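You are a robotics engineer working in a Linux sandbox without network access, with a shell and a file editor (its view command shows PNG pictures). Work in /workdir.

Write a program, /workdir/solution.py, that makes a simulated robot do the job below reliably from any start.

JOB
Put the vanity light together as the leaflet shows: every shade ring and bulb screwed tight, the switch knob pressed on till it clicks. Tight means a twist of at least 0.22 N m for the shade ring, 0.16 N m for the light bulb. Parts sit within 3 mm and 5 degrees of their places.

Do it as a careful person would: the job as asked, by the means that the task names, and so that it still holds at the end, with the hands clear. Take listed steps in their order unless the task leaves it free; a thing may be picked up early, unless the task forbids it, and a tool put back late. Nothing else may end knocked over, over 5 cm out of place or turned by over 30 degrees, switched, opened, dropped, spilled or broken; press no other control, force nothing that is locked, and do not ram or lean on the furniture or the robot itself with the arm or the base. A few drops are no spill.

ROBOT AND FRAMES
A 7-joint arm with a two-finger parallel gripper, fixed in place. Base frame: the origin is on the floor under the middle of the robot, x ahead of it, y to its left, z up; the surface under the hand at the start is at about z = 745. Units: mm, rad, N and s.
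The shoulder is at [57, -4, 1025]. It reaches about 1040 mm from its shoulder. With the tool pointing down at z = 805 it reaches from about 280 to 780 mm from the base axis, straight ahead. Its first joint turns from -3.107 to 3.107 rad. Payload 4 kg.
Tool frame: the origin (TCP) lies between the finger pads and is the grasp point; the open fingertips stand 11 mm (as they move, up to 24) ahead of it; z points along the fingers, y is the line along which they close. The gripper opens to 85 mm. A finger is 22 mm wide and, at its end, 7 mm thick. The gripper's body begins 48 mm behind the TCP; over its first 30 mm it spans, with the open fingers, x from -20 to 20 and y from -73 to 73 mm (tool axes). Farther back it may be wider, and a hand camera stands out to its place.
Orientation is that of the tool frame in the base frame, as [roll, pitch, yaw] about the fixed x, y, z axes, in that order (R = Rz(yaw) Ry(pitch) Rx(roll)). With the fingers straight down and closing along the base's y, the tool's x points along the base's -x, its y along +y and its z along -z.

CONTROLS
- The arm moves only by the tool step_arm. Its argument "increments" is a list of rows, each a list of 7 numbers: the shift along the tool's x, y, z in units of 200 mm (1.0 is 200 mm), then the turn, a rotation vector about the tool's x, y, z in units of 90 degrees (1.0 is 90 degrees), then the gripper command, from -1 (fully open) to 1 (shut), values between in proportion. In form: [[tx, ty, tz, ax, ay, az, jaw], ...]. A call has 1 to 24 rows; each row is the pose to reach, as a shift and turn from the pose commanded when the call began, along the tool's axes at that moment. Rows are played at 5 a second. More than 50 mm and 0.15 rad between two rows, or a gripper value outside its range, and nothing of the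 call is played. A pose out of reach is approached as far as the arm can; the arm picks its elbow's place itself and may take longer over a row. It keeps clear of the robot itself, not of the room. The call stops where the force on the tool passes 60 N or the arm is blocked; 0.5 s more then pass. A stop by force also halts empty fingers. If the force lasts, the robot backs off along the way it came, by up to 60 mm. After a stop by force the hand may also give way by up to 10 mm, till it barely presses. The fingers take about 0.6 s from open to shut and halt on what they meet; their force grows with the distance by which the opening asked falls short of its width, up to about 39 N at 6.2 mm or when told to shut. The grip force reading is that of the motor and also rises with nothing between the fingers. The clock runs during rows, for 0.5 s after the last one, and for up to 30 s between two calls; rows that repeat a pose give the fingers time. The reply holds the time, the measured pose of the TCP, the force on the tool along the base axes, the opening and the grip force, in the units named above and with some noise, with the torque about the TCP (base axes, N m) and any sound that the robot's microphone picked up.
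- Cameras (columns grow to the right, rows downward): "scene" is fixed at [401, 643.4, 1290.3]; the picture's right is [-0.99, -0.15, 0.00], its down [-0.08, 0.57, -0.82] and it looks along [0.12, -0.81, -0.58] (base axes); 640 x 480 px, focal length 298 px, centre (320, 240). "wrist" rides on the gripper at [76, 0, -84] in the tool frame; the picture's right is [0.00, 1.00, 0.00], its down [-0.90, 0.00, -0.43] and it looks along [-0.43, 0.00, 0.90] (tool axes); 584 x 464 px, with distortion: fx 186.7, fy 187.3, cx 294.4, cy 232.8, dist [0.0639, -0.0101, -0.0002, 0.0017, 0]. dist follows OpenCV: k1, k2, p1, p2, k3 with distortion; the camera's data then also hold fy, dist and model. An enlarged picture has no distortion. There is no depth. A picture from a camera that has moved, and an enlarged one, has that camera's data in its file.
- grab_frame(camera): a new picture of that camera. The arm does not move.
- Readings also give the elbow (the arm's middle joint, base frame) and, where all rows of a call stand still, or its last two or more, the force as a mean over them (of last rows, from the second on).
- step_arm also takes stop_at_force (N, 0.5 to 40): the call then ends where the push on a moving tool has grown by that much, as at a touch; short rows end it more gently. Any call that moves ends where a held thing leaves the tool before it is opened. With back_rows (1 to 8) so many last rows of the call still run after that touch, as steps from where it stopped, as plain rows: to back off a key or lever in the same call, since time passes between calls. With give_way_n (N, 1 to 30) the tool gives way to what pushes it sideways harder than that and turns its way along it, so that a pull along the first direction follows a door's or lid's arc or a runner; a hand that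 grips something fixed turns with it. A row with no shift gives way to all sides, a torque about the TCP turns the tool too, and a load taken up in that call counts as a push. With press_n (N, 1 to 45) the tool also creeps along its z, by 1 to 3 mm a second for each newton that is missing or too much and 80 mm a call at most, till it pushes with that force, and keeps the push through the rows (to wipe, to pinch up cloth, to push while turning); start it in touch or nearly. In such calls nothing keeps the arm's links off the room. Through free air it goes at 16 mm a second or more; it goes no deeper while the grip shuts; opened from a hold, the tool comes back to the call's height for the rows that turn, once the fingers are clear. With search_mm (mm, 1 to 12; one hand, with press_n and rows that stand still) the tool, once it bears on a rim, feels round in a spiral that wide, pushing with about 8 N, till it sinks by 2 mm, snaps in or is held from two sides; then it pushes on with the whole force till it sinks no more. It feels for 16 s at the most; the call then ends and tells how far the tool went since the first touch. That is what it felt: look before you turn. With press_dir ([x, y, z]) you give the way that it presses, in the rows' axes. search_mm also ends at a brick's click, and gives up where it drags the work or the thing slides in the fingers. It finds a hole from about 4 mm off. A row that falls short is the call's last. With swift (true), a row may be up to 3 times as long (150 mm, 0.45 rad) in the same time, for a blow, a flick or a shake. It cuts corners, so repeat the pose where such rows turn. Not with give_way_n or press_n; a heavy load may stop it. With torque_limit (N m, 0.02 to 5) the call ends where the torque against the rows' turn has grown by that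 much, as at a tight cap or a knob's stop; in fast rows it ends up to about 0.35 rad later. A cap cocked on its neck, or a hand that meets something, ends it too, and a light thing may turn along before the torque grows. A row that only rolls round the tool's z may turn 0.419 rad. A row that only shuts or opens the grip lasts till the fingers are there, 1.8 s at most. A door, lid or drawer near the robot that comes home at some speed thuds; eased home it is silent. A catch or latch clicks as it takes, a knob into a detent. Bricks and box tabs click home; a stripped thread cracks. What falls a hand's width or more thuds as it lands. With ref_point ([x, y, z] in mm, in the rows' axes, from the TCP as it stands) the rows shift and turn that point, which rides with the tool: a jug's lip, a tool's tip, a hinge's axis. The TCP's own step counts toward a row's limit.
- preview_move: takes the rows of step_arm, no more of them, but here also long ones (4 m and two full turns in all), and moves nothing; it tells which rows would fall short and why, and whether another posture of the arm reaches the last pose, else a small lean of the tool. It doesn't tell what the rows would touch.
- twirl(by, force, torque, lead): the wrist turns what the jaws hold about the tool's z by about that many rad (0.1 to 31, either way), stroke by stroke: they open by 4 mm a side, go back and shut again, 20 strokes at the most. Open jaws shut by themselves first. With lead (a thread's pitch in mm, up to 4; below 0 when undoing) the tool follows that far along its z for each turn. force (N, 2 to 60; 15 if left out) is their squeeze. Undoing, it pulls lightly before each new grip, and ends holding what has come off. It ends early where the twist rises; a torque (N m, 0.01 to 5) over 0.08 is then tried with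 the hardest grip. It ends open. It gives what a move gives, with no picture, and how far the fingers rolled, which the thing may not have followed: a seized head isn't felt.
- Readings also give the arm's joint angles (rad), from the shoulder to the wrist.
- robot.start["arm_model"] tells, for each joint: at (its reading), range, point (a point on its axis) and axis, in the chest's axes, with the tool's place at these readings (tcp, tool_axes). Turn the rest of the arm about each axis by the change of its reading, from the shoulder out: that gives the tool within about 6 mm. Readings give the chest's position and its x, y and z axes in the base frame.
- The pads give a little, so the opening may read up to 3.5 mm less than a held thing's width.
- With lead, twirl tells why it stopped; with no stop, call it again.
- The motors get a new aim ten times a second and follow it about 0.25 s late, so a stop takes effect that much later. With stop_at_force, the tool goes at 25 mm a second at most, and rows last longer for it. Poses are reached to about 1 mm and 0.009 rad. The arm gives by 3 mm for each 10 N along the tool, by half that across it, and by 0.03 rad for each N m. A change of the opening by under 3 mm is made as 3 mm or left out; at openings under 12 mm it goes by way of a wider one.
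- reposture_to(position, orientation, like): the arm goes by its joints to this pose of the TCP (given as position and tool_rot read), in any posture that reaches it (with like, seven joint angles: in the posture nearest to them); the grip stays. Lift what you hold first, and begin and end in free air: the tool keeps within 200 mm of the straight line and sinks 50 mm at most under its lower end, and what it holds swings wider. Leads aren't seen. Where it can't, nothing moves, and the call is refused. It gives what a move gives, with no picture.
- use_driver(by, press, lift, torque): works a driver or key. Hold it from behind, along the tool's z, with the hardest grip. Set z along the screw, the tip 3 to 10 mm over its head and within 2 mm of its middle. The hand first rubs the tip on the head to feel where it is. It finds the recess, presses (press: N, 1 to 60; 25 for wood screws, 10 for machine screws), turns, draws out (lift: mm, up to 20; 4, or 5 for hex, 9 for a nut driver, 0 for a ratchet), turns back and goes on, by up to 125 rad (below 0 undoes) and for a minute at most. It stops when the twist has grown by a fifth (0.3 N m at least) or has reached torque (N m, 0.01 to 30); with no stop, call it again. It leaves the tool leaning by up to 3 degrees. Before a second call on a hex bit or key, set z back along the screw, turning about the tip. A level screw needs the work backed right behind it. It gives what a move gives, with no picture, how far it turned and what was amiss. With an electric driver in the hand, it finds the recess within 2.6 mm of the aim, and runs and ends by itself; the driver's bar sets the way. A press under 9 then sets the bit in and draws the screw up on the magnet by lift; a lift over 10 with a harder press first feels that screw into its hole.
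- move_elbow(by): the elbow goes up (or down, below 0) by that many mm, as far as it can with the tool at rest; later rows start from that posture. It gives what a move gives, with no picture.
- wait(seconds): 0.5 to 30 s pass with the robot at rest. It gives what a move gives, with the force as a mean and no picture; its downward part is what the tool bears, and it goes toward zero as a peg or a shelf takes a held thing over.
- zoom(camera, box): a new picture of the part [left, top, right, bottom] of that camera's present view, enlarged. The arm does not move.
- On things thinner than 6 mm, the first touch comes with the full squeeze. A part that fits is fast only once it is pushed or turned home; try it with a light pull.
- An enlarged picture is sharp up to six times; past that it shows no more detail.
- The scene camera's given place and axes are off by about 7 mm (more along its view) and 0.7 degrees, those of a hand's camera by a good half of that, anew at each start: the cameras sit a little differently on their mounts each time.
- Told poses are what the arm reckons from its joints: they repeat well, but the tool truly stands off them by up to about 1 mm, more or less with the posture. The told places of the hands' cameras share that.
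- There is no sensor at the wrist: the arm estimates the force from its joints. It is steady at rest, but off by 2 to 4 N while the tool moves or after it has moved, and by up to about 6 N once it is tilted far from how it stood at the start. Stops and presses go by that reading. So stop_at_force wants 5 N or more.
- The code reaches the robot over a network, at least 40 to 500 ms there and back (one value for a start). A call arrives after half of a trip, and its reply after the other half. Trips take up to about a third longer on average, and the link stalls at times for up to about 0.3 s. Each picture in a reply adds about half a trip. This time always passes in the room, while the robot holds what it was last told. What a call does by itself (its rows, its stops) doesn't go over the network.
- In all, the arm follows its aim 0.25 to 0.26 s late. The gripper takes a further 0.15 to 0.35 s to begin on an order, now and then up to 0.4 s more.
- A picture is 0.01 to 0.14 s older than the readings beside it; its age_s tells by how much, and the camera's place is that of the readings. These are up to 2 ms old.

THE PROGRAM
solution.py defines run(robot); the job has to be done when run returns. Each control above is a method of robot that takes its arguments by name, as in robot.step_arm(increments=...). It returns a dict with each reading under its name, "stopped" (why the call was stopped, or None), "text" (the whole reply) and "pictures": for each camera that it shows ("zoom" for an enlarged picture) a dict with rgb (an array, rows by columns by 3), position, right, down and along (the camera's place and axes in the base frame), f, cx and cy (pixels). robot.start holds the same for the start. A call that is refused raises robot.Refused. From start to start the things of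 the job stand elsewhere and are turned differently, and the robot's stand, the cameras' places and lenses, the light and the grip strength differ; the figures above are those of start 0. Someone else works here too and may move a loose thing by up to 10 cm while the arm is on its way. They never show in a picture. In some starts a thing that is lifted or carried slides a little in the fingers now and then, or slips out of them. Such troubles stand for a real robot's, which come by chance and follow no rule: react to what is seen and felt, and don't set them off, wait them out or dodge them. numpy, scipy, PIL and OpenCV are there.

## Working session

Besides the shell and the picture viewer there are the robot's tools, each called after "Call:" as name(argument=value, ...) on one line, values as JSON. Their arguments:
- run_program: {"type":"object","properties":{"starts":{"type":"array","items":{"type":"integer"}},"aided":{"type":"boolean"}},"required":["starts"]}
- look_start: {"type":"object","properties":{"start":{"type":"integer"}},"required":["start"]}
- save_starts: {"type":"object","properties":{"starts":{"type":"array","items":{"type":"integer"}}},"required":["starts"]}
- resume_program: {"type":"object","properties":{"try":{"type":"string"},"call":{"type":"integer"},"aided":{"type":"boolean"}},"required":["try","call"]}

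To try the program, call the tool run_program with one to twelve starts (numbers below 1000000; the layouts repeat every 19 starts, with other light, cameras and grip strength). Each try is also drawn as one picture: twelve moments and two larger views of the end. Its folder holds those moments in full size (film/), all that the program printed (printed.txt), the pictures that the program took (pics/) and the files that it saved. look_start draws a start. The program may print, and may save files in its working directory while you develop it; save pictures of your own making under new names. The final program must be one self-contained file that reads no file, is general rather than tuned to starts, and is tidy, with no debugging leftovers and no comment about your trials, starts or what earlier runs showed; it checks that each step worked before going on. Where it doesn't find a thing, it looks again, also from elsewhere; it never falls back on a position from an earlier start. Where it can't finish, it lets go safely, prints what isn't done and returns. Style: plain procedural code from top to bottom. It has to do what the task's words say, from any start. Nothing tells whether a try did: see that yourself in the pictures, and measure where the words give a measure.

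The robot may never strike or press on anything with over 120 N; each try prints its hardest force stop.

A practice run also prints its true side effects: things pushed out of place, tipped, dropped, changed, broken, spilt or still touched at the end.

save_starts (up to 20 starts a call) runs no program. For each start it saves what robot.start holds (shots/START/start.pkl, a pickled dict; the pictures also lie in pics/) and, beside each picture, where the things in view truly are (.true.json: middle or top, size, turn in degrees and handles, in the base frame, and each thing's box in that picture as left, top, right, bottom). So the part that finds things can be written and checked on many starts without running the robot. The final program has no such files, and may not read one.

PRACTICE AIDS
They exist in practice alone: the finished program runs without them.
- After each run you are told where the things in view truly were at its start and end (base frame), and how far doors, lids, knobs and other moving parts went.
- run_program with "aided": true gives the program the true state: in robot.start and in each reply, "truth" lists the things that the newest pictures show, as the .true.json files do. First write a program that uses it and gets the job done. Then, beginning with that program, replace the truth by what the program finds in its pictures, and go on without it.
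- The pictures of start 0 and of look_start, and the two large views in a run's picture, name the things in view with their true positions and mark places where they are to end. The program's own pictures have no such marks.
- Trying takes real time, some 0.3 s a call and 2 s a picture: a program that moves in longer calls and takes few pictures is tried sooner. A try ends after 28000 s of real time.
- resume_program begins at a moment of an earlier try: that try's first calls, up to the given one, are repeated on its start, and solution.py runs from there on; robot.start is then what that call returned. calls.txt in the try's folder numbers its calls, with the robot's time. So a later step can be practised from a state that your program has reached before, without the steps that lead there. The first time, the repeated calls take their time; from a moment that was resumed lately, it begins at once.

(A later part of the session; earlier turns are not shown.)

```bash
cd /workdir && cat dev/p4.py
```

```text
# ---------------------------------------------------------------- planning

HARD = 6.0


def obstacles(without=(), extra=()):
    things = [(thing.kind, thing.pose) for thing in job.parts + [job.holder]
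              if not thing.lost and not any(thing is other for other in [job.held, *without])]
    things += [('bar', job.bar), ('leaflet', job.leaflet), *extra]
    return np.vstack([placed(pose, surface(kind)) for kind, pose in things if pose is not None])


def box_clearance(pose, boxes, points):
    """The least distance, up to 30, from these boxes to the points and to the table."""
    over_table = placed(pose, corners(boxes))[..., 2].min() - job.table
    local = (points - pose[:3, 3]) @ pose[:3, :3]
    local = local[((local > boxes[:, 0].min(axis=0) - 30) & (local < boxes[:, 1].max(axis=0) + 30)).all(axis=1), None]
    outside = np.maximum(np.maximum(boxes[:, 0] - local, local - boxes[:, 1]), 0)
    return min(over_table, np.sqrt((outside ** 2).sum(axis=2).min(initial=900.0)))


def clearance(tool, points, gap, load=None):
    """Room left round the hand, and round its load: (kind, pose in the tool frame)."""
    room = box_clearance(tool, hand_boxes(round(gap)), points)
    return room if load is None else min(room, box_clearance(tool @ load[1], part_boxes(load[0]), points))


def sagged(load):
    """The load as it would hang after a slide in the fingers. Only a shade can slide far and stay in them."""
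    return ('shade', shift(z=15) @ load[1]) if load is not None and load[0] == 'shade' else load


def routes(start, end, points, gap, load=None, roll=None):
    """Ways from start to end that keep clear of everything, the more direct and lower ones first."""
    def clear(poses, room, carried=load):
        return all(clearance(pose, points, gap, carried) >= room for pose in poses)

    leaving, arriving = (min(clearance(pose, points, gap, load), 8) for pose in (start, end))
    if arriving < 1:
        return
    near = distance(start, end) < 130 and angle_between(start, end) < 0.6
    if near and clear(in_steps([start, end], 10), max(min(leaving, arriving) - 2, 0.5)):
        yield [end]
    first, last = polar(start), polar(end)
    first[5] += 0 if roll is None else wrapped(first[5] - roll) + roll - first[5]
    turns = [0, -2 * pi * np.sign(last[5] - first[5])] if abs(last[5] - first[5]) > 2.5 else [0]
    lowest = max(min(first[2], last[2]), job.table + 130 * (load is None))
    for extra, inward, upright in product(turns, (0, 120), (False, True)):
        for height in np.arange(lowest, job.table + 440, 20):
            mixes = np.linspace(first, last + [0, 0, 0, 0, 0, extra], 7)
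            mixes[:, 2] = np.maximum(mixes[:, 2], height)
            mixes[1:-1, 1] -= inward
            mixes[2:-2, 3:5] *= not upright
            level = [within_reach(from_polar(*mix)) for mix in mixes]
            if clear(level, 18, sagged(load)) and clear(in_steps(level, 25, 0.2), 18, sagged(load)):
                if (clear(in_steps([start, level[0]], 10), leaving - 3)
                        and clear(in_steps([level[-1], end], 10), max(arriving - 3, 0.5))):
                    yield level + [end]
                break


def load_in_hand():
    return None if job.held is None else (job.held.kind, job.hold)


def way_to(pose, onward=()):
    """A clear way to the pose that the arm can follow, and go on from through further poses; or None."""
    ways = routes(job.tool, pose, obstacles(), job.gap, load_in_hand(), job.joints[6])
    return next((way for way in ways if can_follow([*way, *onward])), None)


def go_clear():
    """Raise the hand well over everything, drawn in toward the robot."""
    azimuth, radius, height, _, _, twist = polar(job.tool)
    high = from_polar(azimuth, np.clip(radius, 380, 500), max(height, job.table + 300), twist=np.clip(twist, -2, 2))
    way = way_to(high)
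    if way is None:
        follow([within_reach(shift(z=max(job.table + 300 - height, 0)) @ job.tool)])
        reposture(high)
    else:
        follow(way)


def unwind(pose):
    """Go high up and, by the joints, into the posture that suits this pose."""
    go_clear()
    azimuth, radius, _, lean_x, lean_y, twist = polar(pose)
    radius = np.clip(radius, 380, 560)
    for share in (1.0, 0.7, 0.4, 0.0):
        high = within_reach(from_polar(azimuth, radius, job.table + 330, share * lean_x, share * lean_y, twist))
        if abs(joint_angles(high)[5]) < 1.95:
            break
    reposture(high)


def travel(pose, onward=()):
    way = way_to(pose, onward)
    if way is None:
        unwind(pose)
        way = way_to(pose, onward)
    if way is None:
        raise RuntimeError('no clear way for the arm')
    follow(way)


def strain(pose):
    """How awkward a pose is for the arm (inf: out of reach, or outside the area known to be free)."""
    span = norm(wrist(pose))
    outside = job.area[:, :2] @ (wrist(pose) + job.shoulder)[:2] + job.area[:, 2]
    if not 258 < span < 730 or pose[2, 2] > -0.3 or outside.max() > 130:
        return np.inf
    swivel, flex, roll = joint_angles(pose)[4:]
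    if abs(flex) > 1.95 or abs(roll) > 2.85:
        return np.inf
    return ((max(span - 700, 295 - span, 0) / 35) ** 2 + (roll / 2.7) ** 4 + (swivel / 2.0) ** 4 + 0.5 * (flex < 0)
            + 0.5 * (abs(flex) < 0.25) * abs(swivel) + (tilt(pose) / 0.8) ** 2 + max(outside.max(), 0) / 100)


def best_poses(poses, rise, points, gap, count, biases=0):
    """The easiest of these poses for the open hand to come to and go from, each with its cost."""
    boxes = hand_boxes(round(gap)).copy()
    boxes[:, 0, 2] -= 50
    extremes = corners(hand_boxes(round(gap))).reshape(-1, 3)
    costs = biases + np.array([strain(pose) if (extremes @ pose[2, :3]).min() + pose[2, 3] > job.table + 3 else np.inf
                               for pose in poses])
    found = []
    for index in np.argsort(costs)[:np.isfinite(costs).sum()]:
        pose = poses[index]
        if len(found) >= count and costs[index] > sorted(f[0] for f in found)[count - 1]:
            break
        if all(250 < norm(wrist(other)) < 733 for other in (pose @ shift(z=-30), shift(z=rise) @ pose)):
            room = box_clearance(pose, boxes, points)
            if room > 2:
                found.append((costs[index] + (max(8 - room, 0) / 4) ** 2, pose))
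    return sorted(found, key=lambda f: f[0])[:count]


def shade_hold(lean, flip, skew, depth):
    """The tool on a shade's wall: leaning along the wall, and skewed from it toward the outside."""
    wall = shift(0, 65.5, 60) @ turn(x=radians(-20)) @ shift(-6 * round(lean), 0, -depth)
    return wall @ turn(x=-skew) @ turn(y=lean) @ DOWN @ turn(z=flip) @ shift(z=depth - 28)


@lru_cache(maxsize=None)
def holds(kind):
    """The ways to hold a part: (cost, the tool's pose in the part's frame before the fingers shut, and after)."""
    if kind == 'shade':
        # A skewed hold reaches farther, and tips the shade as the fingers shut.
        skews = zip(radians([0, 12, 22, 32, 40]), (18, 18, 18, 15, 14), (0.0, 1.4, 2.0, 4.0, 5.5))
        return [(abs(lean) + risk, shade_hold(lean, flip, skew, depth), shade_hold(lean, flip, 0, depth))
                for skew, depth, risk in skews for lean in radians([0, 15, -15, 30, -30]) for flip in (0, pi)]
    if kind == 'bulb':
        # Leaning below 0, the globe hides the bulb's base from the camera.
        # Shallow holds clear the holder's top, but leave the globe little room to slide.
        ways = [(4.0 * (lean < 0) + 2 * abs(skew) + risk, turn(y=lean) @ turn(x=skew) @ DOWN @ shift(z=-depth))
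                for lean in radians([0, *range(9, 85, 10), *range(-29, -85, -10)])
                for skew in radians([0, 16, -16]) for depth, risk in ((5, 0.0), (9, 1.0), (14.5, 3.5))]
        ways += [(depth - 12, turn(z=roll) @ turn(y=lean) @ DOWN @ shift(z=-depth))
                 for lean in radians([78, -78]) for roll in radians([0, 5, 10]) for depth in (17, 19, 20.7)]
    else:
        height, depth = {'knob': (7, 11), 'ring': (7, 12.5)}[kind]
        ways = [(1.5 * abs(lean), shift(z=height) @ turn(y=lean) @ DOWN @ shift(z=-depth))
                for lean in radians([0, 5, -5, 12, -12, 20, -20, 30, -30, 45, -45, 60, -60])]
        # A slanting hold from either end gives the part a quarter turn on the table.
        height, depth = {'knob': (1, 24), 'ring': (5, 14)}[kind]
        ways += [(3.0, turn(x=end) @ shift(z=height) @ turn(y=lean) @ DOWN @ shift(z=-depth))
                 for lean in radians([33, -33, 45, -45, 57, -57]) for end in (0, pi)]
        # A square hold, by the sides or by the ends, shifts it as it lies.
        by_ends = {'knob': 17, 'ring': 31}[kind]
        ways += [(cost, turn(y=pi / 2) @ turn(z=twist + flip) @ DOWN @ shift(z=-depth))
                 for cost, twist, depth in ((3.0, 0, 17), (4.0, pi / 2, by_ends)) for flip in (0, pi)]
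    return [(cost, hold, hold) for cost, hold in ways]


def spun(kind, pose, hold):
    """The tool's poses for one hold on a part, for all turns of the part that look alike."""
    count = 6 if kind == 'shade' else 24
    return [pose @ turn(z=2 * pi * k / count) @ hold for k in range(count)]


def transfers(part, goal, rise, now=None, then=None):
    """(cost, hold, hold once shut, tool pose to take the part, tool pose to put it at the goal), cheapest first."""
    now = obstacles() if now is None else now
    then = obstacles([part]) if then is None else then
    opening, options = PARTS[part.kind].opening, []
    for cost, hold, shut in holds(part.kind):
        cost += sum(1.5 for tried in part.tried if angle_between(hold, tried) < 0.3)
        picks = best_poses(spun(part.kind, part.pose, hold), 25, now, opening, 2)
        places = best_poses(spun(part.kind, goal, shut), rise, then, opening, 3) if picks else []
        options += [(cost + a + b + 0.1 * abs(polar(pick)[5] - polar(place)[5]), hold, shut, pick, place)
                    for (a, pick), (b, place) in product(picks, places)]
    return sorted(options, key=lambda option: option[0])


def backed_off(pick):
    return within_reach(pick @ shift(z=-85))


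def choose_transfer(part, goal, rise):
    """The cheapest transfer whose whole way the arm can follow: (way there, hold, shut, pick, place), or None."""
    approaches = {}
    for _, hold, shut, pick, place in transfers(part, goal, rise)[:60]:
        load, lifted = (part.kind, inv(shut)), shift(z=25) @ pick
        if id(pick) not in approaches:
            approaches[id(pick)] = way_to(backed_off(pick), [pick, lifted])
        there = approaches[id(pick)]
        if there is not None:
            for carry in routes(lifted, shift(z=rise) @ place, obstacles([part]), PARTS[part.kind].width, load):
                if can_follow(there + [pick, lifted] + carry + [place]):
                    return there, hold, shut, pick, place
    return None


def hiding_points(kind):
    """The points of a held part that block the view; a shade's glass does not."""
    return surface(kind)[surface(kind)[:, 2] < 5] if kind == 'shade' else surface(kind)


def viewpoint(near, target, radius):
    """Go to a pose close to near from which the camera looks down on a level circle, past the hand and its load."""
    probe = SimpleNamespace(tool=np.eye(4), f=187.0, centre=np.array([294, 233]), clear=np.zeros((464, 584), np.uint8))
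    probe.clear[50:330, 70:-70] = 1
    hide_hand(probe, job.gap, load_in_hand())
    rim, points = placed(target, circle(radius, 0, 6)[:, :3]), obstacles()
    offsets = [offset + [0, 0, z] for offset in grid(90, 90, 15) for z in range(0, 106, 15)]
    poses = (shift(*offset) @ near for offset in sorted(offsets, key=lambda offset: norm(offset * [1, 1, 1.5])))
    views = (pose for pose in poses
             if (pose @ job.mount)[2, 3] - target[2, 3] > 0.6 * apart(pose @ job.mount, target)
             and in_view(probe, project(probe, placed(inv(pose), rim))).all()
             and 262 < norm(wrist(pose)) < 728 and clearance(pose, points, job.gap, sagged(load_in_hand())) > 12)
    for count, pose in zip(range(10), views):
        if count == 4:
            unwind(pose)
        way = way_to(pose)
        if way is not None:
            return follow(way)
    raise RuntimeError('found no place to look from')
```

```bash
cd /workdir && sed -n 1,360p dev/p5.py
```

```text
# ---------------------------------------------------------------- looking round

def loose_parts(kind=None):
    return [part for part in job.parts
            if part.socket is None and not part.lost and part is not job.held and kind in (None, part.kind)]


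def survey():
    """Pictures of the whole table from high up; each survey takes them from other places than the last."""
    sideways, height = ((0, 385), (-16, 340), (-8, 400))[job.surveys % 3]
    job.surveys += 1
    azimuths = radians(np.arange(-50, 83, 33) + sideways)
    if abs(polar(job.tool)[0] - azimuths[-1]) < abs(polar(job.tool)[0] - azimuths[0]):
        azimuths = azimuths[::-1]
    stations = [from_polar(azimuth, radius, job.table + height, 0, -lean)
                for azimuth in azimuths for radius, lean in ((380, 0.0), (480, 0.65))]
    job.opening = OPEN
    reposture(stations[0])
    pictures = []
    for station in stations:
        follow([station])
        pictures.append(take_picture([146, 20, 438, 252]))
    return pictures


def elsewhere(reach):
    """A level offset that changes with each trouble, so that a second look is taken from another place."""
    return reach * min(job.troubles, 1) * np.array([np.cos(2.4 * job.troubles), np.sin(2.4 * job.troubles), 0])


def overlook(place, points):
    """Take the hand high over a place, untwisted and with the elbow up, and picture these points."""
    place = shift(*elsewhere(40)) @ place
    azimuth, radius = polar(frame(place[:3, 3], DOWN[:3, :3]))[:2]
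    stand_off = np.clip(radius - 60, 380, 600)
    pose = from_polar(azimuth, stand_off, job.table + 270, 0, -np.clip((radius - stand_off - 30) / 330, 0, 0.8))
    job.opening = OPEN
    way = way_to(pose)
    if way is None:
        go_clear()
        reposture(shift(z=60) @ pose)
    follow(way or [pose])
    if abs(job.joints[2]) > 0.35:
        note(job.robot.move_elbow(by=200))
        follow([pose])
    return picture_of(points, 45)


def look_round(thing):
    """A picture from above of the table round a thing."""
    return overlook(thing.pose, circle(130, job.table + 20, 50)[:, :3] + thing.pose[:3, 3] * [1, 1, 0])


def sight_socket(index, picture, reach):
    """The socket's mouth in a close picture, or None."""
    seeds = scan('mouth', [socket_pose(index)], grid(reach, reach, 1.5), [picture], 1.5, 3, 2) + [socket_pose(index)]
    pose, score = max((fit('mouth', seed, [picture], LEVEL) for seed in seeds), key=lambda f: f[1])
    return pose if score > 0.5 else None


def sight_stem(picture, expected):
    found = scan('stem', [expected], grid(6, 6, 1), [picture], 1.0, 3, 2)
    return max((fit('stem', pose, [picture], (2, 2, 0.5, 0.001, 0.001, 0.001), reaches=(1.5, 0.8)) for pose in found),
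               key=lambda f: f[1], default=(expected, 0.0))


def study_bar(sightings):
    """Look closely at the sockets, to place bar and camera exactly and to tell the end with the stem."""
    nearest = min(range(3), key=lambda index: norm(socket_pose(index)[:2, 3] - job.shoulder[:2]))
    stations = [(index, 0.45, 0.0) for index in (0, 2)] + [(nearest, 0.0, twist) for twist in (-2.1, 0.0, 2.1)]
    stems = {index: job.bar @ shift((index - 1) * STEM_ALONG, 0, STEM_TOP) for index in (0, 2)}
    ends, close = {}, []
    for index, lean, twist in stations:
        socket = socket_pose(index)
        azimuth, radius, height = polar(socket @ DOWN)[:3]
        travel(within_reach(from_polar(azimuth, radius, height, 0, -lean, twist) @ shift(-20, 0, -110)))
        picture = picture_of(placed(socket, surface('mouth')), 22)
        pose = sight_socket(index, picture, 24)
        if pose is not None:
            close.append(sighting(index, picture, pose))
        if lean:
            ends[index] = picture_of(placed(stems[index], surface('stem')), 20)
    if len(close) < 5:
        raise RuntimeError('the sockets cannot be made out')
    calibrate(sightings + close, 4.0)
    scores = {index: sight_stem(picture, job.bar @ shift((index - 1) * STEM_ALONG, 0, STEM_TOP))[1]
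              for index, picture in ends.items()}
    log('stem', scores, job.table, job.mount[:3, 3])
    if max(scores.values()) < 0.35:
        raise RuntimeError('the switch stem cannot be made out')
    if scores[0] > scores[2]:
        job.bar = job.bar @ turn(z=pi)


def take_stock(pictures):
    """Bring the places of the leaflet, the holder and the loose parts up to date."""
    leaflet = find_leaflet(pictures)
    job.leaflet = job.leaflet if leaflet is None else leaflet
    for thing in [job.holder] + loose_parts():
        thing.lost = thing.lost or not confirm(thing, pictures)
    for kind in ('holder', 'shade', 'ring', 'bulb', 'knob'):
        lost = sorted((thing for thing in job.parts + [job.holder] if thing.lost and thing.kind == kind),
                      key=lambda thing: not thing.fell)
        for thing, pose in zip(lost, search(lost[0], pictures, job.bar, (650, 400), len(lost)) if lost else []):
            thing.pose, thing.lost = pose, False
    points = obstacles()
    feet = points[points[:, 2] < job.table + 25, :2]
    job.table_top = ConvexHull(feet).equations
    job.area = ConvexHull(np.vstack([feet, job.shoulder[:2] + grid(250, 250, 250)[:, :2]])).equations
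    log('stock', [(thing.kind, None if thing.lost else thing.pose[:2, 3].round()) for thing in job.parts + [job.holder]])


def get_bearings():
    """Find the bar, learn where the camera sits, and find the other things."""
    pictures = survey()
    job.mount, job.table = frame(CAMERA_PLACE, CAMERA_AXES), TABLE_GUESS
    bar, sightings = find_bar(pictures)
    if bar is None:
        raise RuntimeError('the lamp bar cannot be found')
    job.bar = bar
    calibrate(sightings, 0.3)
    job.leaflet = find_leaflet(pictures)
    if job.leaflet is None and job.surveys < 3:
        raise RuntimeError('the leaflet cannot be found')
    study_bar(sightings)
    take_stock(pictures)
    job.oriented = True


def look_again():
    """Look over the whole table anew."""
    go_clear()
    pictures = survey()
    if not track_bar(pictures):
        bar = find_bar(pictures)[0]
        if bar is None:
            raise RuntimeError('the lamp bar cannot be found')
        move_bar(bar if angle_between(bar, job.bar) < pi / 2 else bar @ turn(z=pi))
        track_bar(pictures)
    take_stock(pictures)


def check_surroundings(picture):
    """Keep track of the loose things under the camera: someone may have moved one."""
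    for thing in [job.holder] * (not job.holder.lost) + loose_parts():
        in_sight = in_view(picture, project(picture, placed(thing.pose, surface(thing.kind)))).mean() > 0.95
        if in_sight and apart(thing.pose, camera(picture)) < 200 and not confirm(thing, [picture]):
            relocate(thing, [picture], 120)


def sight_turn(shade, picture):
    """How far a picture from above shows a shade turned on its socket (0 where it cannot be made out)."""
    home = place_pose('shade', shade.socket, PARTS['shade'].home)
    seeds = scan('shade', [home @ turn(z=yaw) for yaw in radians(range(-30, 30, 4))], grid(2, 2, 2), [picture], 3.0)
    pose, score = max((fit('shade', seed, [picture], (1, 1, 1, 0.001, 0.001, 0.1)) for seed in seeds + [home]),
                      key=lambda f: f[1])
    log('shade turn', shade.socket, round(score, 2), round(np.degrees(heading(inv(home) @ pose)), 1))
    return heading(inv(home) @ pose) * (score > SURE['shade'])


def check_bar():
    """See from above that the bar is where it was, and that the shades without a ring still lie along it."""
    picture = overlook(job.bar, placed(job.bar, rectangle(SOCKET_SPACING + 20, 40, SOCKET_TOP)))
    if not track_bar([picture]):
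        look_again()
    for part in job.parts:
        if part.kind == 'shade' and part.done and part.socket in vacant('ring') and part.moves < 3:
            if abs(sight_turn(part, picture)) > radians(3):
                part.done, part.moves = False, part.moves + 1
                raise RuntimeError('a shade has turned on its socket')


def check_part(part, trusted=True):
    """See from above that a loose part is where it was, or where it has got to."""
    picture = look_round(part)
    check_surroundings(picture)
    if not (trusted and confirm(part, [picture])) and not relocate(part, [picture], 130):
        part.lost = True
        raise RuntimeError(f'a {part.kind} is not where it was')


# ---------------------------------------------------------------- handling the parts

def hole_is_up(knob, picture):
    """Tell whether a standing knob shows its dark hole rather than its smooth dome."""
    pose = settle('knob', frame(knob.pose[:3, 3]) @ turn(x=pi), [picture])[0]
    zones = (np.vstack([circle(radius, -11, 1)[:, :3] for radius in radii]) for radii in ((1.5, 2.5, 3.6), (6, 7)))
    middle, face = (tone([picture], placed(pose, zone), np.ones(3), 20)[0] for zone in zones)
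    return middle < 0.75 * face


def pick_up(part, goal, rise):
    """Take a part in a way that suits its goal. Gives the tool's pose planned for the goal, or None."""
    about = PARTS[part.kind]
    for _ in range(4):
        set_fingers(about.opening)
        plan = choose_transfer(part, goal, rise)
        if plan is None:
            return None
        way, hold, shut, planned, place = plan
        log('plan', part.kind, 'pick', polar(planned), 'place', polar(place), 'hold', np.degrees(rotation_vector(hold @ DOWN)).round(), norm(hold[:3, 3]))
        follow(way)
        before = part.pose
        picture = picture_of(placed(part.pose, surface(part.kind)), 22)
        if part.kind == 'knob' and stance(before) == (UPRIGHT if hole_is_up(part, picture) else INVERTED):
            part.pose = before @ turn(x=pi)
            raise RuntimeError('the knob stands the other way up')
        if not confirm(part, [picture]):
            part.tried.append(hold)
            job.doubted.append(before)
            check_part(part, sum(apart(before, other) < 25 for other in job.doubted) < 2)
            continue
        pick = min(spun(part.kind, part.pose, hold), key=lambda pose: angle_between(pose, planned))
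        if distance(before, part.pose) < 3 and angle_between(pick, planned) < 0.1:
            break
    else:
        raise RuntimeError(f'the {part.kind} does not stay put')
    part.tried.append(hold)
    follow([pick @ shift(z=-60)], stride=10)
    if feel_way(pick @ shift(z=-30)) > 5 or feel_way(pick) > 2.5:
        raise RuntimeError(f'the fingers met something on their way to the {part.kind}')
    job.hold, job.taken_at = inv(job.tool) @ pick @ inv(shut), job.tool
    set_fingers(0.0)
    width = np.ptp(surface(part.kind)[:, 2]) if abs(hold[2, 1]) > 0.9 else about.width
    if abs(job.gap - width) > min(2.3, 0.5 * width):
        raise RuntimeError(f'the fingers did not close on the {part.kind} (gap {job.gap})')
    job.held, part.searches = part, 0
    follow([shift(z=25) @ job.tool], stride=8)
    return place


def fit_hold(kind, picture):
    """The held part's pose and how sure that is. It slides downward most readily, and a bulb also swivels."""
    expected, axes = picture.tool @ job.hold, picture.tool[:3, :3]
    slides = grid(12, 14, 2)[:, [0, 2, 1]] @ axes.T

    def best_fit(seeds, doubt=1.0):
        if kind == 'bulb':
            seeds = [seed @ turn(*swivel) for seed in seeds for swivel in grid(1, 1, 1) * radians(5)]
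        return max((fit(kind, pose, [picture], HOLD_SLACK[kind], axes) for pose in seeds), default=(expected, 0.0),
                   key=lambda f: f[1] - doubt * (0.04 * apart(f[0], expected) + 0.01 * distance(f[0], expected)
                                                 + min(angle_between(f[0], expected), 0.25)))

    sunk = [shift(z=-slide) @ expected for slide in (0, 3, 6)]
    near = best_fit(sunk + scan(kind, [expected], slides, [picture], 2.0, 3, 3))
    if kind not in ('bulb', 'shade') or near[1] > 0.55:
        return near
    if kind == 'bulb':
        swung = [frame(expected[:3, 3], axes) @ turn(y=lean) @ DOWN for lean in radians(np.arange(-5, 101, 5))]
        farther = best_fit(scan(kind, swung, slides, [picture], 2.0, 3, 3))
    else:
        swung = [picture.tool @ turn(y=lean) @ shift(z=14) @ job.hold for lean in radians(np.arange(-12, 13, 4))]
        farther = best_fit(scan(kind, swung, slides, [picture], 2.0, 4, 4), 0.1)
    return max(near, farther, key=lambda f: f[1])


def measure_hold():
    """See how the part now lies in the fingers."""
    kind = job.held.kind
    picture = picture_of(placed(job.tool @ job.hold, surface(kind)), 10)
    pose, score = fit_hold(kind, picture)
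    log('hold', kind, score, (inv(picture.tool) @ pose - job.hold)[:3, 3], np.degrees(rotation_vector(inv(picture.tool) @ pose @ inv(job.hold))), dbg=(picture, kind, pose))
    if score < 0.4:
        raise RuntimeError(f'the {kind} cannot be made out in the fingers')
    job.hold = inv(picture.tool) @ pose


def measure_place(kind, index):
    """Look at the socket or stem that comes next, and correct the bar's pose by it."""
    expected = stem_pose() if kind == 'knob' else socket_pose(index)
    picture = picture_of(placed(expected, surface('stem' if kind == 'knob' else 'mouth')), 14, load_in_hand())
    if kind == 'knob':
        pose, score = sight_stem(picture, expected)
        pose = pose if score > 0.3 else None
    else:
        pose = sight_socket(index, picture, 10)
    log('place', dbg=(picture, 'stem' if kind == 'knob' else 'mouth', expected)) if pose is None else None
    if pose is None:
        raise RuntimeError(f'the place for the {kind} cannot be made out')
    eye = camera(picture)[:3, 3]
    ray = pose[:3, 3] - eye
    change = eye + ray * (expected[2, 3] - eye[2]) / ray[2] - expected[:3, 3]
    log('place', kind, change, pose[2, 3] - expected[2, 3], dbg=(picture, 'stem' if kind == 'knob' else 'mouth', pose))
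    move_bar(shift(*change) @ job.bar)


def take_aim(index, near):
    """Look at the held part and at its place on the lamp, from elsewhere if need be."""
    kind = job.held.kind
    target, radius = (stem_pose(), 11) if kind == 'knob' else (socket_pose(index), 21)
    for retry in range(3):
        viewpoint(shift(*elsewhere(15 * retry)) @ near, target, radius)
        if attempt(measure_hold) and attempt(measure_place, kind, index):
            return
    raise RuntimeError(f'the {kind} cannot be aimed')


def placing_pose(goal, rise, planned):
    """The tool's pose that puts the held part at the goal, as like the planned one as may be."""
    poses = spun(job.held.kind, goal, inv(job.hold))
    biases = np.array([3 * angle_between(pose, planned) for pose in poses])
    best = best_poses(poses, rise, obstacles(), PARTS[job.held.kind].opening, 1, biases)
    if not best:
        raise RuntimeError(f'the {job.held.kind} cannot be placed as it is held')
    return best[0][1]


def withdraw():
    follow([job.tool @ shift(z=-30), within_reach(job.tool @ shift(z=-55))], stride=10)


def let_go():
    part, job.held = job.held, None
    part.pose = job.tool @ job.hold
    set_fingers(PARTS[part.kind].opening)
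    withdraw()


def put_on(index, place):
    """Set the held part on its socket or stem. Where it catches on the rim, lift it and try beside."""
    part, about = job.held, PARTS[job.held.kind]
    tries = np.vstack([np.zeros(3), circle(1.5, 0, 1)[:, :3], circle(3.0, 0, 1.5)[:, :3]])
    for count in (5, len(tries)):
        take_aim(index, shift(z=about.rise + 12) @ place)
        place = placing_pose(place_pose(part.kind, index, about.set_at), about.rise, place)
        travel(shift(z=about.rise) @ place)
        height = 0.0
        for offset in tries[:count]:
            aim = shift(*offset) @ place
            follow([shift(z=max(height + 5, about.rise - 3)) @ aim], stride=10)
            feel_way(shift(z=-7) @ aim, about.push)
            height = job.tool[2, 3] - place[2, 3]
            log('put on', part.kind, job.tool[:3, 3] - place[:3, 3])
            if part.kind == 'ring' and height < -4.5:
                job.hold = job.hold @ turn(x=pi)
                follow([shift(z=about.rise) @ aim], stride=10)
                raise RuntimeError('the ring meets no thread, so it is upside down')
            if height < about.leeway:
                part.socket = index
                return let_go()
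            follow([shift(z=max(5, about.rise - 3 - height)) @ job.tool], stride=10)
        follow([shift(z=about.rise) @ place], stride=10)
    raise RuntimeError(f'the {part.kind} does not go on')


def lay_down(place):
    """Lower the held part till it rests, with the tool at about this pose, and let go."""
    travel(shift(z=25) @ place)
    feel_way(shift(z=-5) @ place, force=6)
    let_go()


def mounted_shades():
    return [('shade', place_pose('shade', index, PARTS['shade'].home)) for index in range(3)]


def free_places(part, shun):
    """Places on free table for laying a part down, roomy and near ones first, and none close to the shunned parts."""
```

```bash
cd /workdir && sed -n 360,680p dev/p5.py
```

```text
    """Places on free table for laying a part down, roomy and near ones first, and none close to the shunned parts."""
    spots = placed(job.bar, grid(600, 380, 20))[:, :2]
    inside = -(spots @ job.table_top[:, :2].T + job.table_top[:, 2]).max(axis=1)
    spots, inside = spots[inside > 25], inside[inside > 25]
    points = obstacles([part], mounted_shades())[::3, :2]
    room = np.minimum([norm(points - spot, axis=1).min() for spot in spots], np.minimum(2 * inside, 130))
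    merits = (room - 0.12 * np.abs(norm(spots - job.shoulder[:2], axis=1) - 530)
              - 0.1 * norm(spots - part.pose[:2, 3], axis=1))
    for other in shun:
        merits[norm(spots - other.pose[:2, 3], axis=1) < 220] = -np.inf
    places = []
    while len(places) < 10 and np.isfinite(merits).any():
        places.append(spots[merits.argmax()])
        merits[norm(spots - places[-1], axis=1) < 50] = -np.inf
    return places


def handy_poses(part, place, posture):
    """The poses on a place of the table that leave a part room; a lying one has its top end toward the robot's side."""
    azimuth = np.arctan2(*(place - job.shoulder[:2])[::-1])
    yaws = (pi + 0.7, pi - 0.7, pi + 1.4, pi - 1.4, pi) if posture == LYING else (0,)
    poses = [shift(*place) @ resting(part.kind, azimuth + yaw, posture) for yaw in yaws]
    others = KDTree(obstacles([part])[:, :2])
    return [pose for pose in poses if others.query(placed(pose, surface(part.kind))[:, :2])[0].min() > 10]


def ease(part, pose, goal):
    """The cost of taking a part from a pose to a goal, once the parts before it are on the lamp."""
    shaded = part.kind in ('ring', 'bulb')
    points = obstacles([part] + (loose_parts('shade') + loose_parts('knob')) * shaded, mounted_shades() * shaded)
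    there = SimpleNamespace(kind=part.kind, pose=pose, tried=[])
    options = transfers(there, goal, PARTS[part.kind].rise, points, points)
    return options[0][0] if options else np.inf


def move_aside(part, shun=()):
    """Lay a part where it is easy to take, a toppled one a quarter turn nearer to upright. Tells whether it could."""
    kind, now = part.kind, stance(part.pose)
    postures = [LYING] if kind == 'bulb' else [[UPRIGHT], [UPRIGHT, LYING, INVERTED], [LYING, INVERTED]][now]
    for posture, place in product(postures, free_places(part, shun)):
        toppled = kind != 'bulb' and posture != UPRIGHT
        onward = handy_poses(part, place, posture - 1) if toppled else [place_pose(kind, 1, PARTS[kind].set_at)]
        for goal in handy_poses(part, place, posture):
            if transfers(part, goal, 25) and any(ease(part, goal, further) < HARD + 6 * toppled for further in onward):
                tool = pick_up(part, goal, 25)
                if tool is not None:
                    log('move aside', part.kind, part.pose[:3, 3], goal[:3, 3], now, posture)
                    part.tried = []
                    lay_down(tool)
                    return True
    return False


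def make_room(part):
    """Move a loose neighbour that hinders the hand away from a part."""
    def gap_to(other):
        points = placed(other.pose, surface(other.kind))[:, :2]
        return norm(points - part.pose[:2, 3], axis=1).min() - 40 * (other.kind == 'shade')

    for other in sorted((other for other in loose_parts() if other is not part and gap_to(other) < 80), key=gap_to):
        check_part(other)
        if move_aside(other, [part]):
            return
    raise RuntimeError(f'found no way to take the {part.kind}')


def boxed_in():
    """A ring or bulb that the shades would box in, or None."""
    for part in loose_parts('ring') + loose_parts('bulb'):
        lamp = place_pose(part.kind, 1, PARTS[part.kind].set_at)
        by_bar = off_plate(placed(inv(job.bar), part.pose[:3, 3])) < 110
        if part.moves < 4 and by_bar and ease(part, part.pose, lamp) > HARD:
            return part
    return None


def bring(kind):
    """Take a loose part of this kind and set it on a free place of the lamp, or else somewhere handier."""
    about = PARTS[kind]
    check_bar()
    choices = []
    for part in loose_parts(kind):
        index = min(vacant(kind), key=lambda index: apart(part.pose, socket_pose(index)))
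        options = transfers(part, place_pose(kind, index, about.set_at), about.rise)
        choices.append((options[0][0] if options else np.inf, part, index))
    if not choices:
        return
    cost, part, index = min(choices, key=lambda choice: min(choice[0], 2 * HARD) + choice[1].turns_taken)
    log('bring', kind, [(round(c[0], 1), c[1].pose[:2, 3].round(), c[2]) for c in choices])
    part.turns_taken += 1
    check_part(part)
    toppled = kind != 'bulb' and stance(part.pose) != UPRIGHT
    direct = not toppled and (cost < HARD or kind == 'shade' or part.turns_taken % 2 == 0)
    place = pick_up(part, place_pose(kind, index, about.set_at), about.rise) if direct else None
    if place is not None:
        put_on(index, place)
    elif not move_aside(part):
        make_room(part)


# ---------------------------------------------------------------- finishing each part

def fit_seat(model, home, picture):
    """The pose of a part that sits at its home or somewhat higher, and how sure that is."""
    offsets = np.vstack([grid(4, 4, 2) + [0, 0, z] for z in range(-2, 22, 2)])
    yaws = np.arange(-6, 6) * pi / 36 if model == 'shade' else [0]
    seeds = scan(model, [home @ turn(z=yaw) for yaw in yaws], offsets, [picture], 2.0, 3, 4)
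    seeds += [shift(z=height) @ home for height in range(0, 13, 3)]
    fits = [fit(model, pose, [picture], (0.7, 0.7, 4, 0.02, 0.02, 0.1)) for pose in seeds]
    return max(fits, key=lambda f: f[1] - 0.04 * apart(f[0], home))


def inspect(part, index):
    """Look for a part on this place of the lamp. Gives its pose there, in the frame of its home, or None."""
    home = place_pose(part.kind, index, PARTS[part.kind].home)
    model = {'bulb': 'globe', 'ring': 'mounted ring'}.get(part.kind, part.kind)
    twist = np.clip(polar(job.tool)[5], -1.5, 1.5)
    near = pointing_down(placed(home, [0, 0, surface(part.kind)[:, 2].max() + 45]) + elsewhere(15), twist)
    viewpoint(near, home, 50 if part.kind == 'shade' else 28)
    picture = picture_of(placed(home, surface(model)), 18)
    pose, score = fit_seat(model, home, picture)
    log('inspect', part.kind, round(score, 2), (inv(home) @ pose)[:3, 3], np.degrees(rotation_vector(inv(home) @ pose)), dbg=(picture, model, pose))
    if score < SURE[model] or apart(pose, home) > 4 or not right_colour(model, pose, [picture]):
        return None
    part.pose = pose
    return inv(home) @ pose


def press_home():
    """Press the knob down with the shut fingertips till it clicks."""
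    top = placed(place_pose('knob', 0, PARTS['knob'].set_at), [0, 0, 11 + fingertip(0)])
    twist = polar(job.tool)[5]
    travel(pointing_down(top + [0, 0, 25], twist))
    set_fingers(0.0)
    feel_way(pointing_down(top + [0, 0, 1], twist))
    for force in (20, 32, 45):
        if not job.clicked:
            play([job.tool] * 10, press_n=force, press_dir=(-job.tool[2, :3]).tolist())
            log('press', force, job.tool[:3, 3] - top, job.clicked)
    follow([pointing_down(top + [0, 0, 30], twist)], stride=10)
    set_fingers(OPEN)
    if not job.clicked:
        raise RuntimeError('the knob did not click')


def square_up(part, error):
    """Turn a shade on its socket till its corners lie along the bar."""
    about = PARTS['shade']
    set_fingers(about.opening)
    poses = [pose for cost, hold, _ in holds('shade') if cost < 0.6 for pose in spun('shade', part.pose, hold)]
    for _, pick in best_poses(poses, 0, obstacles(), about.opening, 1):
        travel(backed_off(pick), [pick])
        if feel_way(pick @ shift(z=-30)) < 5 and feel_way(pick) < 2.5:
            set_fingers(0.0)
            follow([part.pose @ turn(z=-error) @ inv(part.pose) @ job.tool], stride=4)
            set_fingers(about.opening)
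        withdraw()


def final_twist(opening):
    """Turn the part between the fingers on in small steps, only forward. Gives the twist that it bore."""
    follow([job.tool @ turn(z=min(job.joints[6] + 1.5, 0))])
    set_fingers(0.0)
    twists = []
    while len(twists) < 14 and sum(twist > TIGHT for twist in twists) < 3:
        twists.append(-job.tool[:3, 2] @ play([job.tool @ turn(z=0.06)] * 3)['torque'])
    set_fingers(opening)
    log('twists', np.array(twists))
    return np.mean(sorted(twists)[-3:])


def screw_tight(part):
    """Run a ring or bulb down its thread, and tighten it. One that binds too soon is undone again."""
    about = PARTS[part.kind]
    grip = part.pose[:3, 3] + [0, 0, about.turn_at]
    set_fingers(about.opening + 6)
    twist = np.clip(polar(job.tool)[5], -1.5, 1.5)
    travel(pointing_down(grip + [0, 0, 50], twist))
    if feel_way(pointing_down(grip + [0, 0, 25], twist)) > 4 or feel_way(pointing_down(grip, twist)) > 2.5:
        raise RuntimeError(f'the fingers met something on their way to the {part.kind}')
    borne = 0.0
    for _ in range(6):
        reply = note(job.robot.twirl(by=14, force=20, torque=TIGHT, lead=about.pitch))
        part.screwed += reply['fingers rolled']
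        log('twirl', reply['fingers rolled'], reply['stopped'], job.tool[:3, 3] - grip, job.gap)
        if reply['stopped'] or part.screwed > THREAD_TURNS * 2 * pi:
            borne = final_twist(about.opening + 10)
        if borne > TIGHT_ENOUGH:
            break
    if borne > TIGHT_ENOUGH and part.screwed < (THREAD_TURNS - 1) * 2 * pi:
        note(job.robot.twirl(by=-part.screwed - 2, force=20, lead=-about.pitch))
        borne, part.screwed = 0.0, 0.0
    set_fingers(about.opening + 10)
    follow([pointing_down(job.tool[:3, 3] + [0, 0, rise], polar(job.tool)[5]) for rise in (25, 50)], stride=10)
    if borne <= TIGHT_ENOUGH:
        raise RuntimeError(f'the {part.kind} does not run down its thread to a tight seat')
    print(f'Tightened a {part.kind} to {borne:.2f} N m.')


def finish(part):
    """Make a part that was set on the lamp fast, and see that it is home."""
    seat = inspect(part, part.socket)
    if seat is None:
        check_bar()
        seat = inspect(part, part.socket)
    if seat is None:
        if not (part.screwed or part.kind == 'knob' and job.clicked):
            part.socket, part.lost, part.fell = None, True, True
        raise RuntimeError(f'the {part.kind} did not stay on the lamp')
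    if part.kind == 'knob':
        press_home()
    elif part.kind != 'shade':
        screw_tight(part)
    elif abs(heading(seat)) > radians(2.5):
        square_up(part, heading(seat))
    else:
        part.done = seat[2, 3] < 3
    if not part.done:
        seat = inspect(part, part.socket)
        part.done = (seat is not None and abs(seat[2, 3]) < 4.5
                     and (part.kind != 'shade' or abs(heading(seat)) < radians(3.5)))
    if not part.done:
        check_bar()
        raise RuntimeError(f'the {part.kind} is not home')


# ---------------------------------------------------------------- the job

def retrieve(part):
    """Find a part that fell or went astray: on a place of the lamp, near where it was, or anywhere."""
    part.searches += 1
    if part.fell and part.searches == 1:
        for index in vacant(part.kind):
            if apart(part.pose, place_pose(part.kind, index, 0)) < 30 and inspect(part, index) is not None:
                part.socket, part.lost = index, False
                return
        if relocate(part, [look_round(part)], 160):
            return
    look_again()


def get_hand_free():
    """After a trouble: put a held part back where it came from, or draw the empty hand out."""
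    if job.held is not None:
        lay_down(job.taken_at)
    elif job.tool[2, 3] < job.table + 160:
        set_fingers(min(max(job.opening, job.gap + 10, 20), OPEN))
        withdraw()


def next_step():
    """Take the next step toward the finished lamp, in the leaflet's order."""
    kind = next(part.kind for part in job.parts if not part.done)
    waiting = [part for part in job.parts if part.socket is not None and not part.done]
    lost = [part for part in job.parts
            if part.lost and (part.searches < 2 or part.kind == kind and not loose_parts(kind))]
    if not job.oriented:
        return get_bearings()
    if waiting:
        return finish(waiting[0])
    if lost:
        return retrieve(lost[0])
    part = boxed_in() if kind == 'shade' else None
    if part is None:
        return bring(kind)
    part.moves += 1
    check_part(part)
    if not move_aside(part):
        make_room(part)


def attempt(action, *arguments):
    """Tell whether an action went through."""
    try:
        action(*arguments)
        return True
    except (RuntimeError, job.robot.Refused) as trouble:
        print(f'Trouble: {trouble}.')
        job.troubles += 1
        return False


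def let_go_here():
    """Lower a held part straight down onto whatever is there, and let go."""
    while job.held is not None and job.tool[2, 3] > job.table and feel_way(shift(z=-40) @ job.tool, force=6) < 5:
        pass
    if job.held is not None:
        let_go()


def new_thing(kind):
    return SimpleNamespace(kind=kind, pose=None, lost=True, fell=False, socket=None, done=False,
                           tried=[], turns_taken=0, moves=0, searches=0, screwed=0.0)


def run(robot):
    start = robot.start
    vars(job).update(robot=robot, held=None, hold=None, opening=OPEN, clicked=False, oriented=False,
                     surveys=0, troubles=0, doubted=[], bar=None, leaflet=None, holder=new_thing('holder'),
                     parts=[new_thing(kind) for kind, about in PARTS.items() for _ in range(about.count)],
                     table=TABLE_GUESS, mount=frame(CAMERA_PLACE, CAMERA_AXES),
                     shoulder=np.add(start['chest position'], [*start['arm_model']['point'][0][:2], 0]))
    note(start)
    idle_steps, most_done = 0, 0
    while not all(part.done for part in job.parts) and idle_steps < 20 and max(part.searches for part in job.parts) < 5:
        if not attempt(next_step):
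            attempt(get_hand_free) or attempt(get_hand_free) or attempt(let_go_here)
        done = sum(part.done for part in job.parts)
        idle_steps, most_done = (0, done) if done > most_done else (idle_steps + 1, most_done)
        if job.held is not None:
            break
    if job.oriented:
        attempt(go_clear)
    undone = [part.kind for part in job.parts if not part.done]
    print('Not done: ' + ', '.join(undone) + '.' if undone else 'The vanity light is assembled.')
```

```bash
cd /workdir && for f in y32 y33 y35 y36 y30 h ed; do echo "=== $f"; cat dev/$f.py; done; cat dev/build.sh; nproc; free -g
```

```text
=== y32
exec(open('/workdir/dev/y30.py').read())
Q=pics('043_start1235')
for n in (39,45,50,55,63):
    print(n,np.array(json.load(open(P[n][:-3]+'json'))['position'])-json.load(open(Q[n][:-3]+'json'))['position'])
ph=load(dumps('043*','measure_hold')[0]); h0=job.hold.copy(); m0=job.mount.copy()
rng=np.random.default_rng(0)
for name,p in (('fail',pic(63,24)),('ok',ph)):
    exp=p.tool@h0; axes=p.tool[:3,:3]; slides=grid(12,14,2)[:,[0,2,1]]@axes.T
    job.mount=m0
    seeds=[shift(z=-s)@exp for s in (0,3,6)]+scan('knob',[exp],slides,[p],2.,3,3)
    for q in seeds:
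        f,s=fit('knob',q,[p],HOLD_SLACK['knob'],axes); print(name,(inv(p.tool)@q-h0)[:3,3],'->',(inv(p.tool)@f-h0)[:3,3],round(s,2))
    out=[]
    for k in range(40):
        job.mount=m0@shift(*rng.normal(0,.3,3))@turn(*rng.normal(0,.002,3)); job.hold=shift(*rng.normal(0,.3,3))@h0
        f,s=fit_hold('knob',p); out.append([*(inv(p.tool)@f-h0)[:3,3],s])
    out=np.array(out); print(out[np.abs(out[:,0])>1.5],np.percentile(out[:,3],[0,50,100]))
=== y33
exec(open('/workdir/dev/rp.py').read())
kind=sys.argv[1]; rows=[]
for f in dumps('02[2-5]*','measure_hold')+dumps('0[34]*','measure_hold'):
    d=pickle.load(open(f,'rb'))
    if d['job']['held'].kind!=kind or not d['truth']: continue
    p=load(f); exp=p.tool@job.hold; c=[0,0,{'bulb':-18,'shade':30}.get(kind,0)]
    tc=true_centre(p,kind,placed(exp,c))
    if tc is None: continue
    pose,s=fit_hold(kind,p); R=p.tool[:3,:3].T
    t=R@(np.array(tc['centre'])-placed(exp,c)); e=R@(placed(pose,c)-placed(exp,c))
    rows.append([*t,*e,s,np.degrees(tilt(p.tool))])
    if norm((t-e)[[0,2]])>2.2 or abs(t[0])>1.7 or s<.55: print(f[-22:],'true',t.round(1),'est',e.round(1),round(s,2),'tool tilt',round(np.degrees(tilt(p.tool))),'tilt',tc['tilt'])
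rows=np.array(rows); print(len(rows),'true mean',rows[:,:3].mean(0),'sd',rows[:,:3].std(0),'err mean',(rows[:,3:6]-rows[:,:3]).mean(0),'sd',(rows[:,3:6]-rows[:,:3]).std(0),'score',np.percentile(rows[:,6],[0,5,50]))
=== y35
exec(open('/workdir/dev/y30.py').read())
k=job.parts[0]; job.held=None; k.socket=None; k.fell=True; k.lost=False; k.searches=1; k.tried=[]
def can_follow(p): return True
job.tool=from_polar(-.6,600,1015,0,-.6); job.gap=36; job.joints=joint_angles(job.tool)
for yaw in (82,78,-98,-102):
    k.pose=shift(742,-492)@resting('knob',radians(yaw),LYING)
    pts=obstacles(); print('yaw',yaw,'r',norm(k.pose[:2,3]-job.shoulder[:2]).round(),'az',np.degrees(polar(k.pose@DOWN)[0]).round())
    for cost,hold,shut in holds('knob'):
        b=best_poses(spun('knob',k.pose,hold),25,pts,36,2)
        if b: print('  hold',cost,np.degrees(rotation_vector(hold@DOWN)).round(),[(round(c,1),round(np.degrees(tilt(q)))) for c,q in b])
    t=time.time(); n=0
    for posture,place in product([UPRIGHT,LYING,INVERTED],free_places(k,())):
        toppled=posture!=UPRIGHT
        onward=handy_poses(k,place,posture-1) if toppled else [place_pose('knob',1,PARTS['knob'].set_at)]
        for goal in handy_poses(k,place,posture):
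            tr=transfers(k,goal,25)
            if tr and n<4:
                n+=1; print('   ',posture,place.round(),round(tr[0][0],1),[round(ease(k,goal,f),1) for f in onward], choose_transfer(k,goal,25) is not None)
    print('  ',n,time.time()-t)
print(np.round(free_places(k,())))
=== y36
exec(open('/workdir/dev/y30.py').read())
job.area=job.area*[1,1,0]-[0,0,2000]
pts=np.array([[5000.,0,0]])
for kind in ('knob','ring','bulb'):
  for posture in ((LYING,INVERTED,UPRIGHT) if kind!='bulb' else (LYING,)):
    print(kind,posture)
    for r in (300,720,780,830,880,930,980):
        row=''
        for yaw in (range(0,181,15) if posture==LYING else [0]):
            pose=shift(job.shoulder[0]+r,job.shoulder[1])@resting(kind,radians(yaw),posture)
            c=[cost+b[0][0] for cost,hold,_ in holds(kind) for b in [best_poses(spun(kind,pose,hold),25,pts,PARTS[kind].opening,1)] if b]
            row+=f'{min(c):3.0f}' if c else '  .'
        print(f'  {r} {row}',end='\n' if posture==LYING else '')
    print()
=== y30
exec(open('/workdir/dev/rp.py').read())
import json
exec(open('/workdir/dev/y28.py').read())
fs=dumps('043*','measure_place'); p0=load(fs[0],True); st=dict(vars(job))
P=pics('040_start1235')
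j0=pickle.load(open(fs[0],'rb'))['shot']
off=placed(inv(p0.tool),j0['position'])
def pic(n,gap=85,load=None):
    j=json.load(open(P[n][:-3]+'json')); j['rgb']=cv2.imread(P[n])[...,::-1].copy()
    ax=np.column_stack([j['right'],j['down'],j['along']]); R=ax@CAMERA_AXES.T
    p=as_picture(j,np.array(j['position'])-R@off,gap,load); p.rgb=j['rgb']; p.path=f'{n:012d}.pkl'; return p
=== h
def say(tag,r): print(tag,'::',' | '.join(l for l in r['text'].split('\n') if l.split(':')[0] not in ('chest position','chest axes','elbow','joint angles','stops so far','mean force',"joints allow a turn about the tool's z of")))
def at(p,R=None,gap=None):
    go(p,R,gap); return go(p,R,hold=1)
def truth(name):
    r=A.robot.grab_frame(camera='scene'); print([(t['centre'],t['yaw'],t['tilt']) for t in r.get('truth',[]) if t['name']==name])
def still(n=3,**kw):
    r=A.robot.step_arm(increments=[[0,0,0,0,0,0,A.jaw]]*n,**kw); sync(r); return r
D=np.array([.45,.8,0])

def resume(robot,n):
    r0=robot.start
    print(list(r0))
    A.robot=robot; r=robot.wait(seconds=0.5); sync(r); r['pictures']=robot.grab_frame(camera='wrist')['pictures']; r['arm_model']=r0.get('arm_model'); robot.start=r; A.jaw=1-2*min(85,r['finger_gap'])/85
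def twirl(**kw):
    r=A.robot.twirl(**kw); sync(r); A.jaw=1-2*min(85,r['finger_gap'])/85; say('twirl',r); return r
def roll(a,n=1,hold=0,**kw):
    rows=[[0,0,0,0,0,a*i/n/(np.pi/2),A.jaw] for i in range(1,n+1)]; rows+=rows[-1:]*hold
    r=A.robot.step_arm(increments=rows,**kw); sync(r); return r
def tq(tag,r): print(tag,'yaw',r['tool_rot'][2],'q7',r['joint angles'][6],'z',r['position'][2],'tz',r['torque'][2],'F',r['force'],r.get('heard',''),(r['stopped'] or '')[:60])
=== ed
def edit(p,pairs):
    p='/workdir/dev/'+p; s=open(p).read()
    for a,b in pairs:
        if isinstance(a,tuple):
            i=s.index(a[0]); j=s.index(a[1],i) if a[1] else len(s); s=s[:i]+b+s[j:]
        else:
            assert s.count(a)==1,(p,a,s.count(a)); s=s.replace(a,b)
    open(p,'w').write(s)
#!/bin/bash
cd /workdir/dev; cat p0.py p1.py p2.py p3.py p4.py p5.py dbg.py > ../solution.py; python3 -m pyflakes ../solution.py 2>/dev/null || python3 -c "import ast;ast.parse(open('../solution.py').read())"
2
               total        used        free      shared  buff/cache   available
Mem:               3           0           3           0           0           3
Swap:              0           0           0
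```

```bash
cd /workdir && cat dev/rp.py && bash dev/build.sh && OMP_NUM_THREADS=1 python3 dev/y32.py 2>&1 | tail -50
```

```text
# replay helper: load a dumped zoom picture with the job's state
import pickle,glob,time,sys,re
exec(''.join(open(f'/workdir/dev/p{i}.py').read() for i in range(6)))
np.set_printoptions(precision=2,suppress=True,linewidth=170,legacy='1.25')
def log(*a,**k): pass
NM={'knob': 'switch knob', 'shade': 'glass shade', 'ring': 'shade ring', 'bulb': 'light bulb', 'globe': 'light bulb'}
job.doubted=[]
def load(path,hide_load=False):
    d=pickle.load(open(path,'rb')); vars(job).update(d['job']); s=dict(d['shot']); s['rgb']=cv2.imdecode(s['rgb'],1)
    p=as_picture(s,job.tool[:3,3],job.gap,load_in_hand() if hide_load else None); p.rgb=s['rgb']; p.truth=d['truth']; p.stack=d['stack']; p.path=path
    return p
_IDX={}
def dumps(pattern,fn):
    out=[]
    for d in sorted(glob.glob(f'/workdir/runs/{pattern}')):
        for l in (open(d+'/trace.txt') if glob.glob(d+'/trace.txt') else []):
            w=l.split()
            if len(w)>3 and w[2]=='zoom' and fn in w[3]: out.append(f'{d}/z{int(w[0]):03d}.pkl')
    return out
def true_centre(p,kind,near):
    ts=[t for t in p.truth if t['name']==NM[kind]]
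    return min(ts,key=lambda t:norm(np.array(t['centre'])-near)) if ts else None
def draw(p,items=(),txt='',scale=1):
    im=p.rgb.copy()
    for kind,pose,*c in items:
        for u in project(p,placed(pose,outline(kind,pose,camera(p)[:3,3],2.)[:,:3])): cv2.circle(im,tuple(int(round(v)) for v in np.clip(u,-999,999)),1,c[0] if c else (255,0,0),-1)
    cv2.putText(im,txt or p.path[-16:-4],(5,20),0,.6,(0,255,0),2)
    return cv2.resize(im,None,fx=scale,fy=scale,interpolation=cv2.INTER_AREA)
def sheet(ims,cols,out='/workdir/v/a.jpg'):
    h,w=ims[0].shape[:2]; ims=[cv2.resize(i,(w,h)) for i in ims]; ims+=[np.zeros_like(ims[0])]*(-len(ims)%cols)
    cv2.imwrite(out,np.vstack([np.hstack(ims[i:i+cols]) for i in range(0,len(ims),cols)])[...,::-1])
39 [0.1 0.1 0.7]
45 [ 1.5 -0.2 -0.1]
50 [ 0.3 -0.2  0. ]
55 [ 0.6  0.4 -0.2]
63 [ 0.4 -1.4 -0.2]
fail [ 0. -0.  0.] -> [-0.04  0.21  0.57] 0.75
fail [-0.24  0.01  2.99] -> [-0.29  0.22  0.94] 0.8
fail [-0.48  0.03  5.98] -> [-0.58 -0.05  2.49] 0.62
fail [-2. -0.  2.] -> [-1.96  0.16  2.87] 0.83
fail [-4. -0.  6.] -> [-3.93  0.14  5.15] 0.71
fail [ 2. -0. -2.] -> [ 1.94  0.01 -1.69] 0.48
[[-1.59 -0.01  1.99  0.8 ]
 [-1.92  0.01  1.79  0.85]
 [-1.83  0.16  2.15  0.96]
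 [-1.72  0.06  2.02  0.95]] [0.65 0.84 0.96]
ok [-0. -0. -0.] -> [-0.07  0.25 -0.09] 0.7
ok [-0.26 -0.    2.99] -> [-0.34  0.25  0.29] 0.75
ok [-0.52 -0.    5.98] -> [-0.53 -0.21  5.6 ] 0.69
ok [-2. -0.  4.] -> [-2.02  0.14  2.24] 0.82
ok [-6. -0.  8.] -> [-5.95  0.01  7.05] 0.71
ok [-0. -0. -0.] -> [-0.07  0.25 -0.09] 0.7
[[-1.99 -0.05  1.26  0.87]
 [-1.87 -0.38  1.7   0.8 ]
 [-2.01  0.17  2.28  0.82]
 [-2.04  0.29  2.09  0.82]
 [-2.16  0.11  2.36  0.87]
 [-2.34 -0.24  1.85  0.82]
 [-2.28  0.53  2.34  0.82]] [0.67 0.77 0.92]
```

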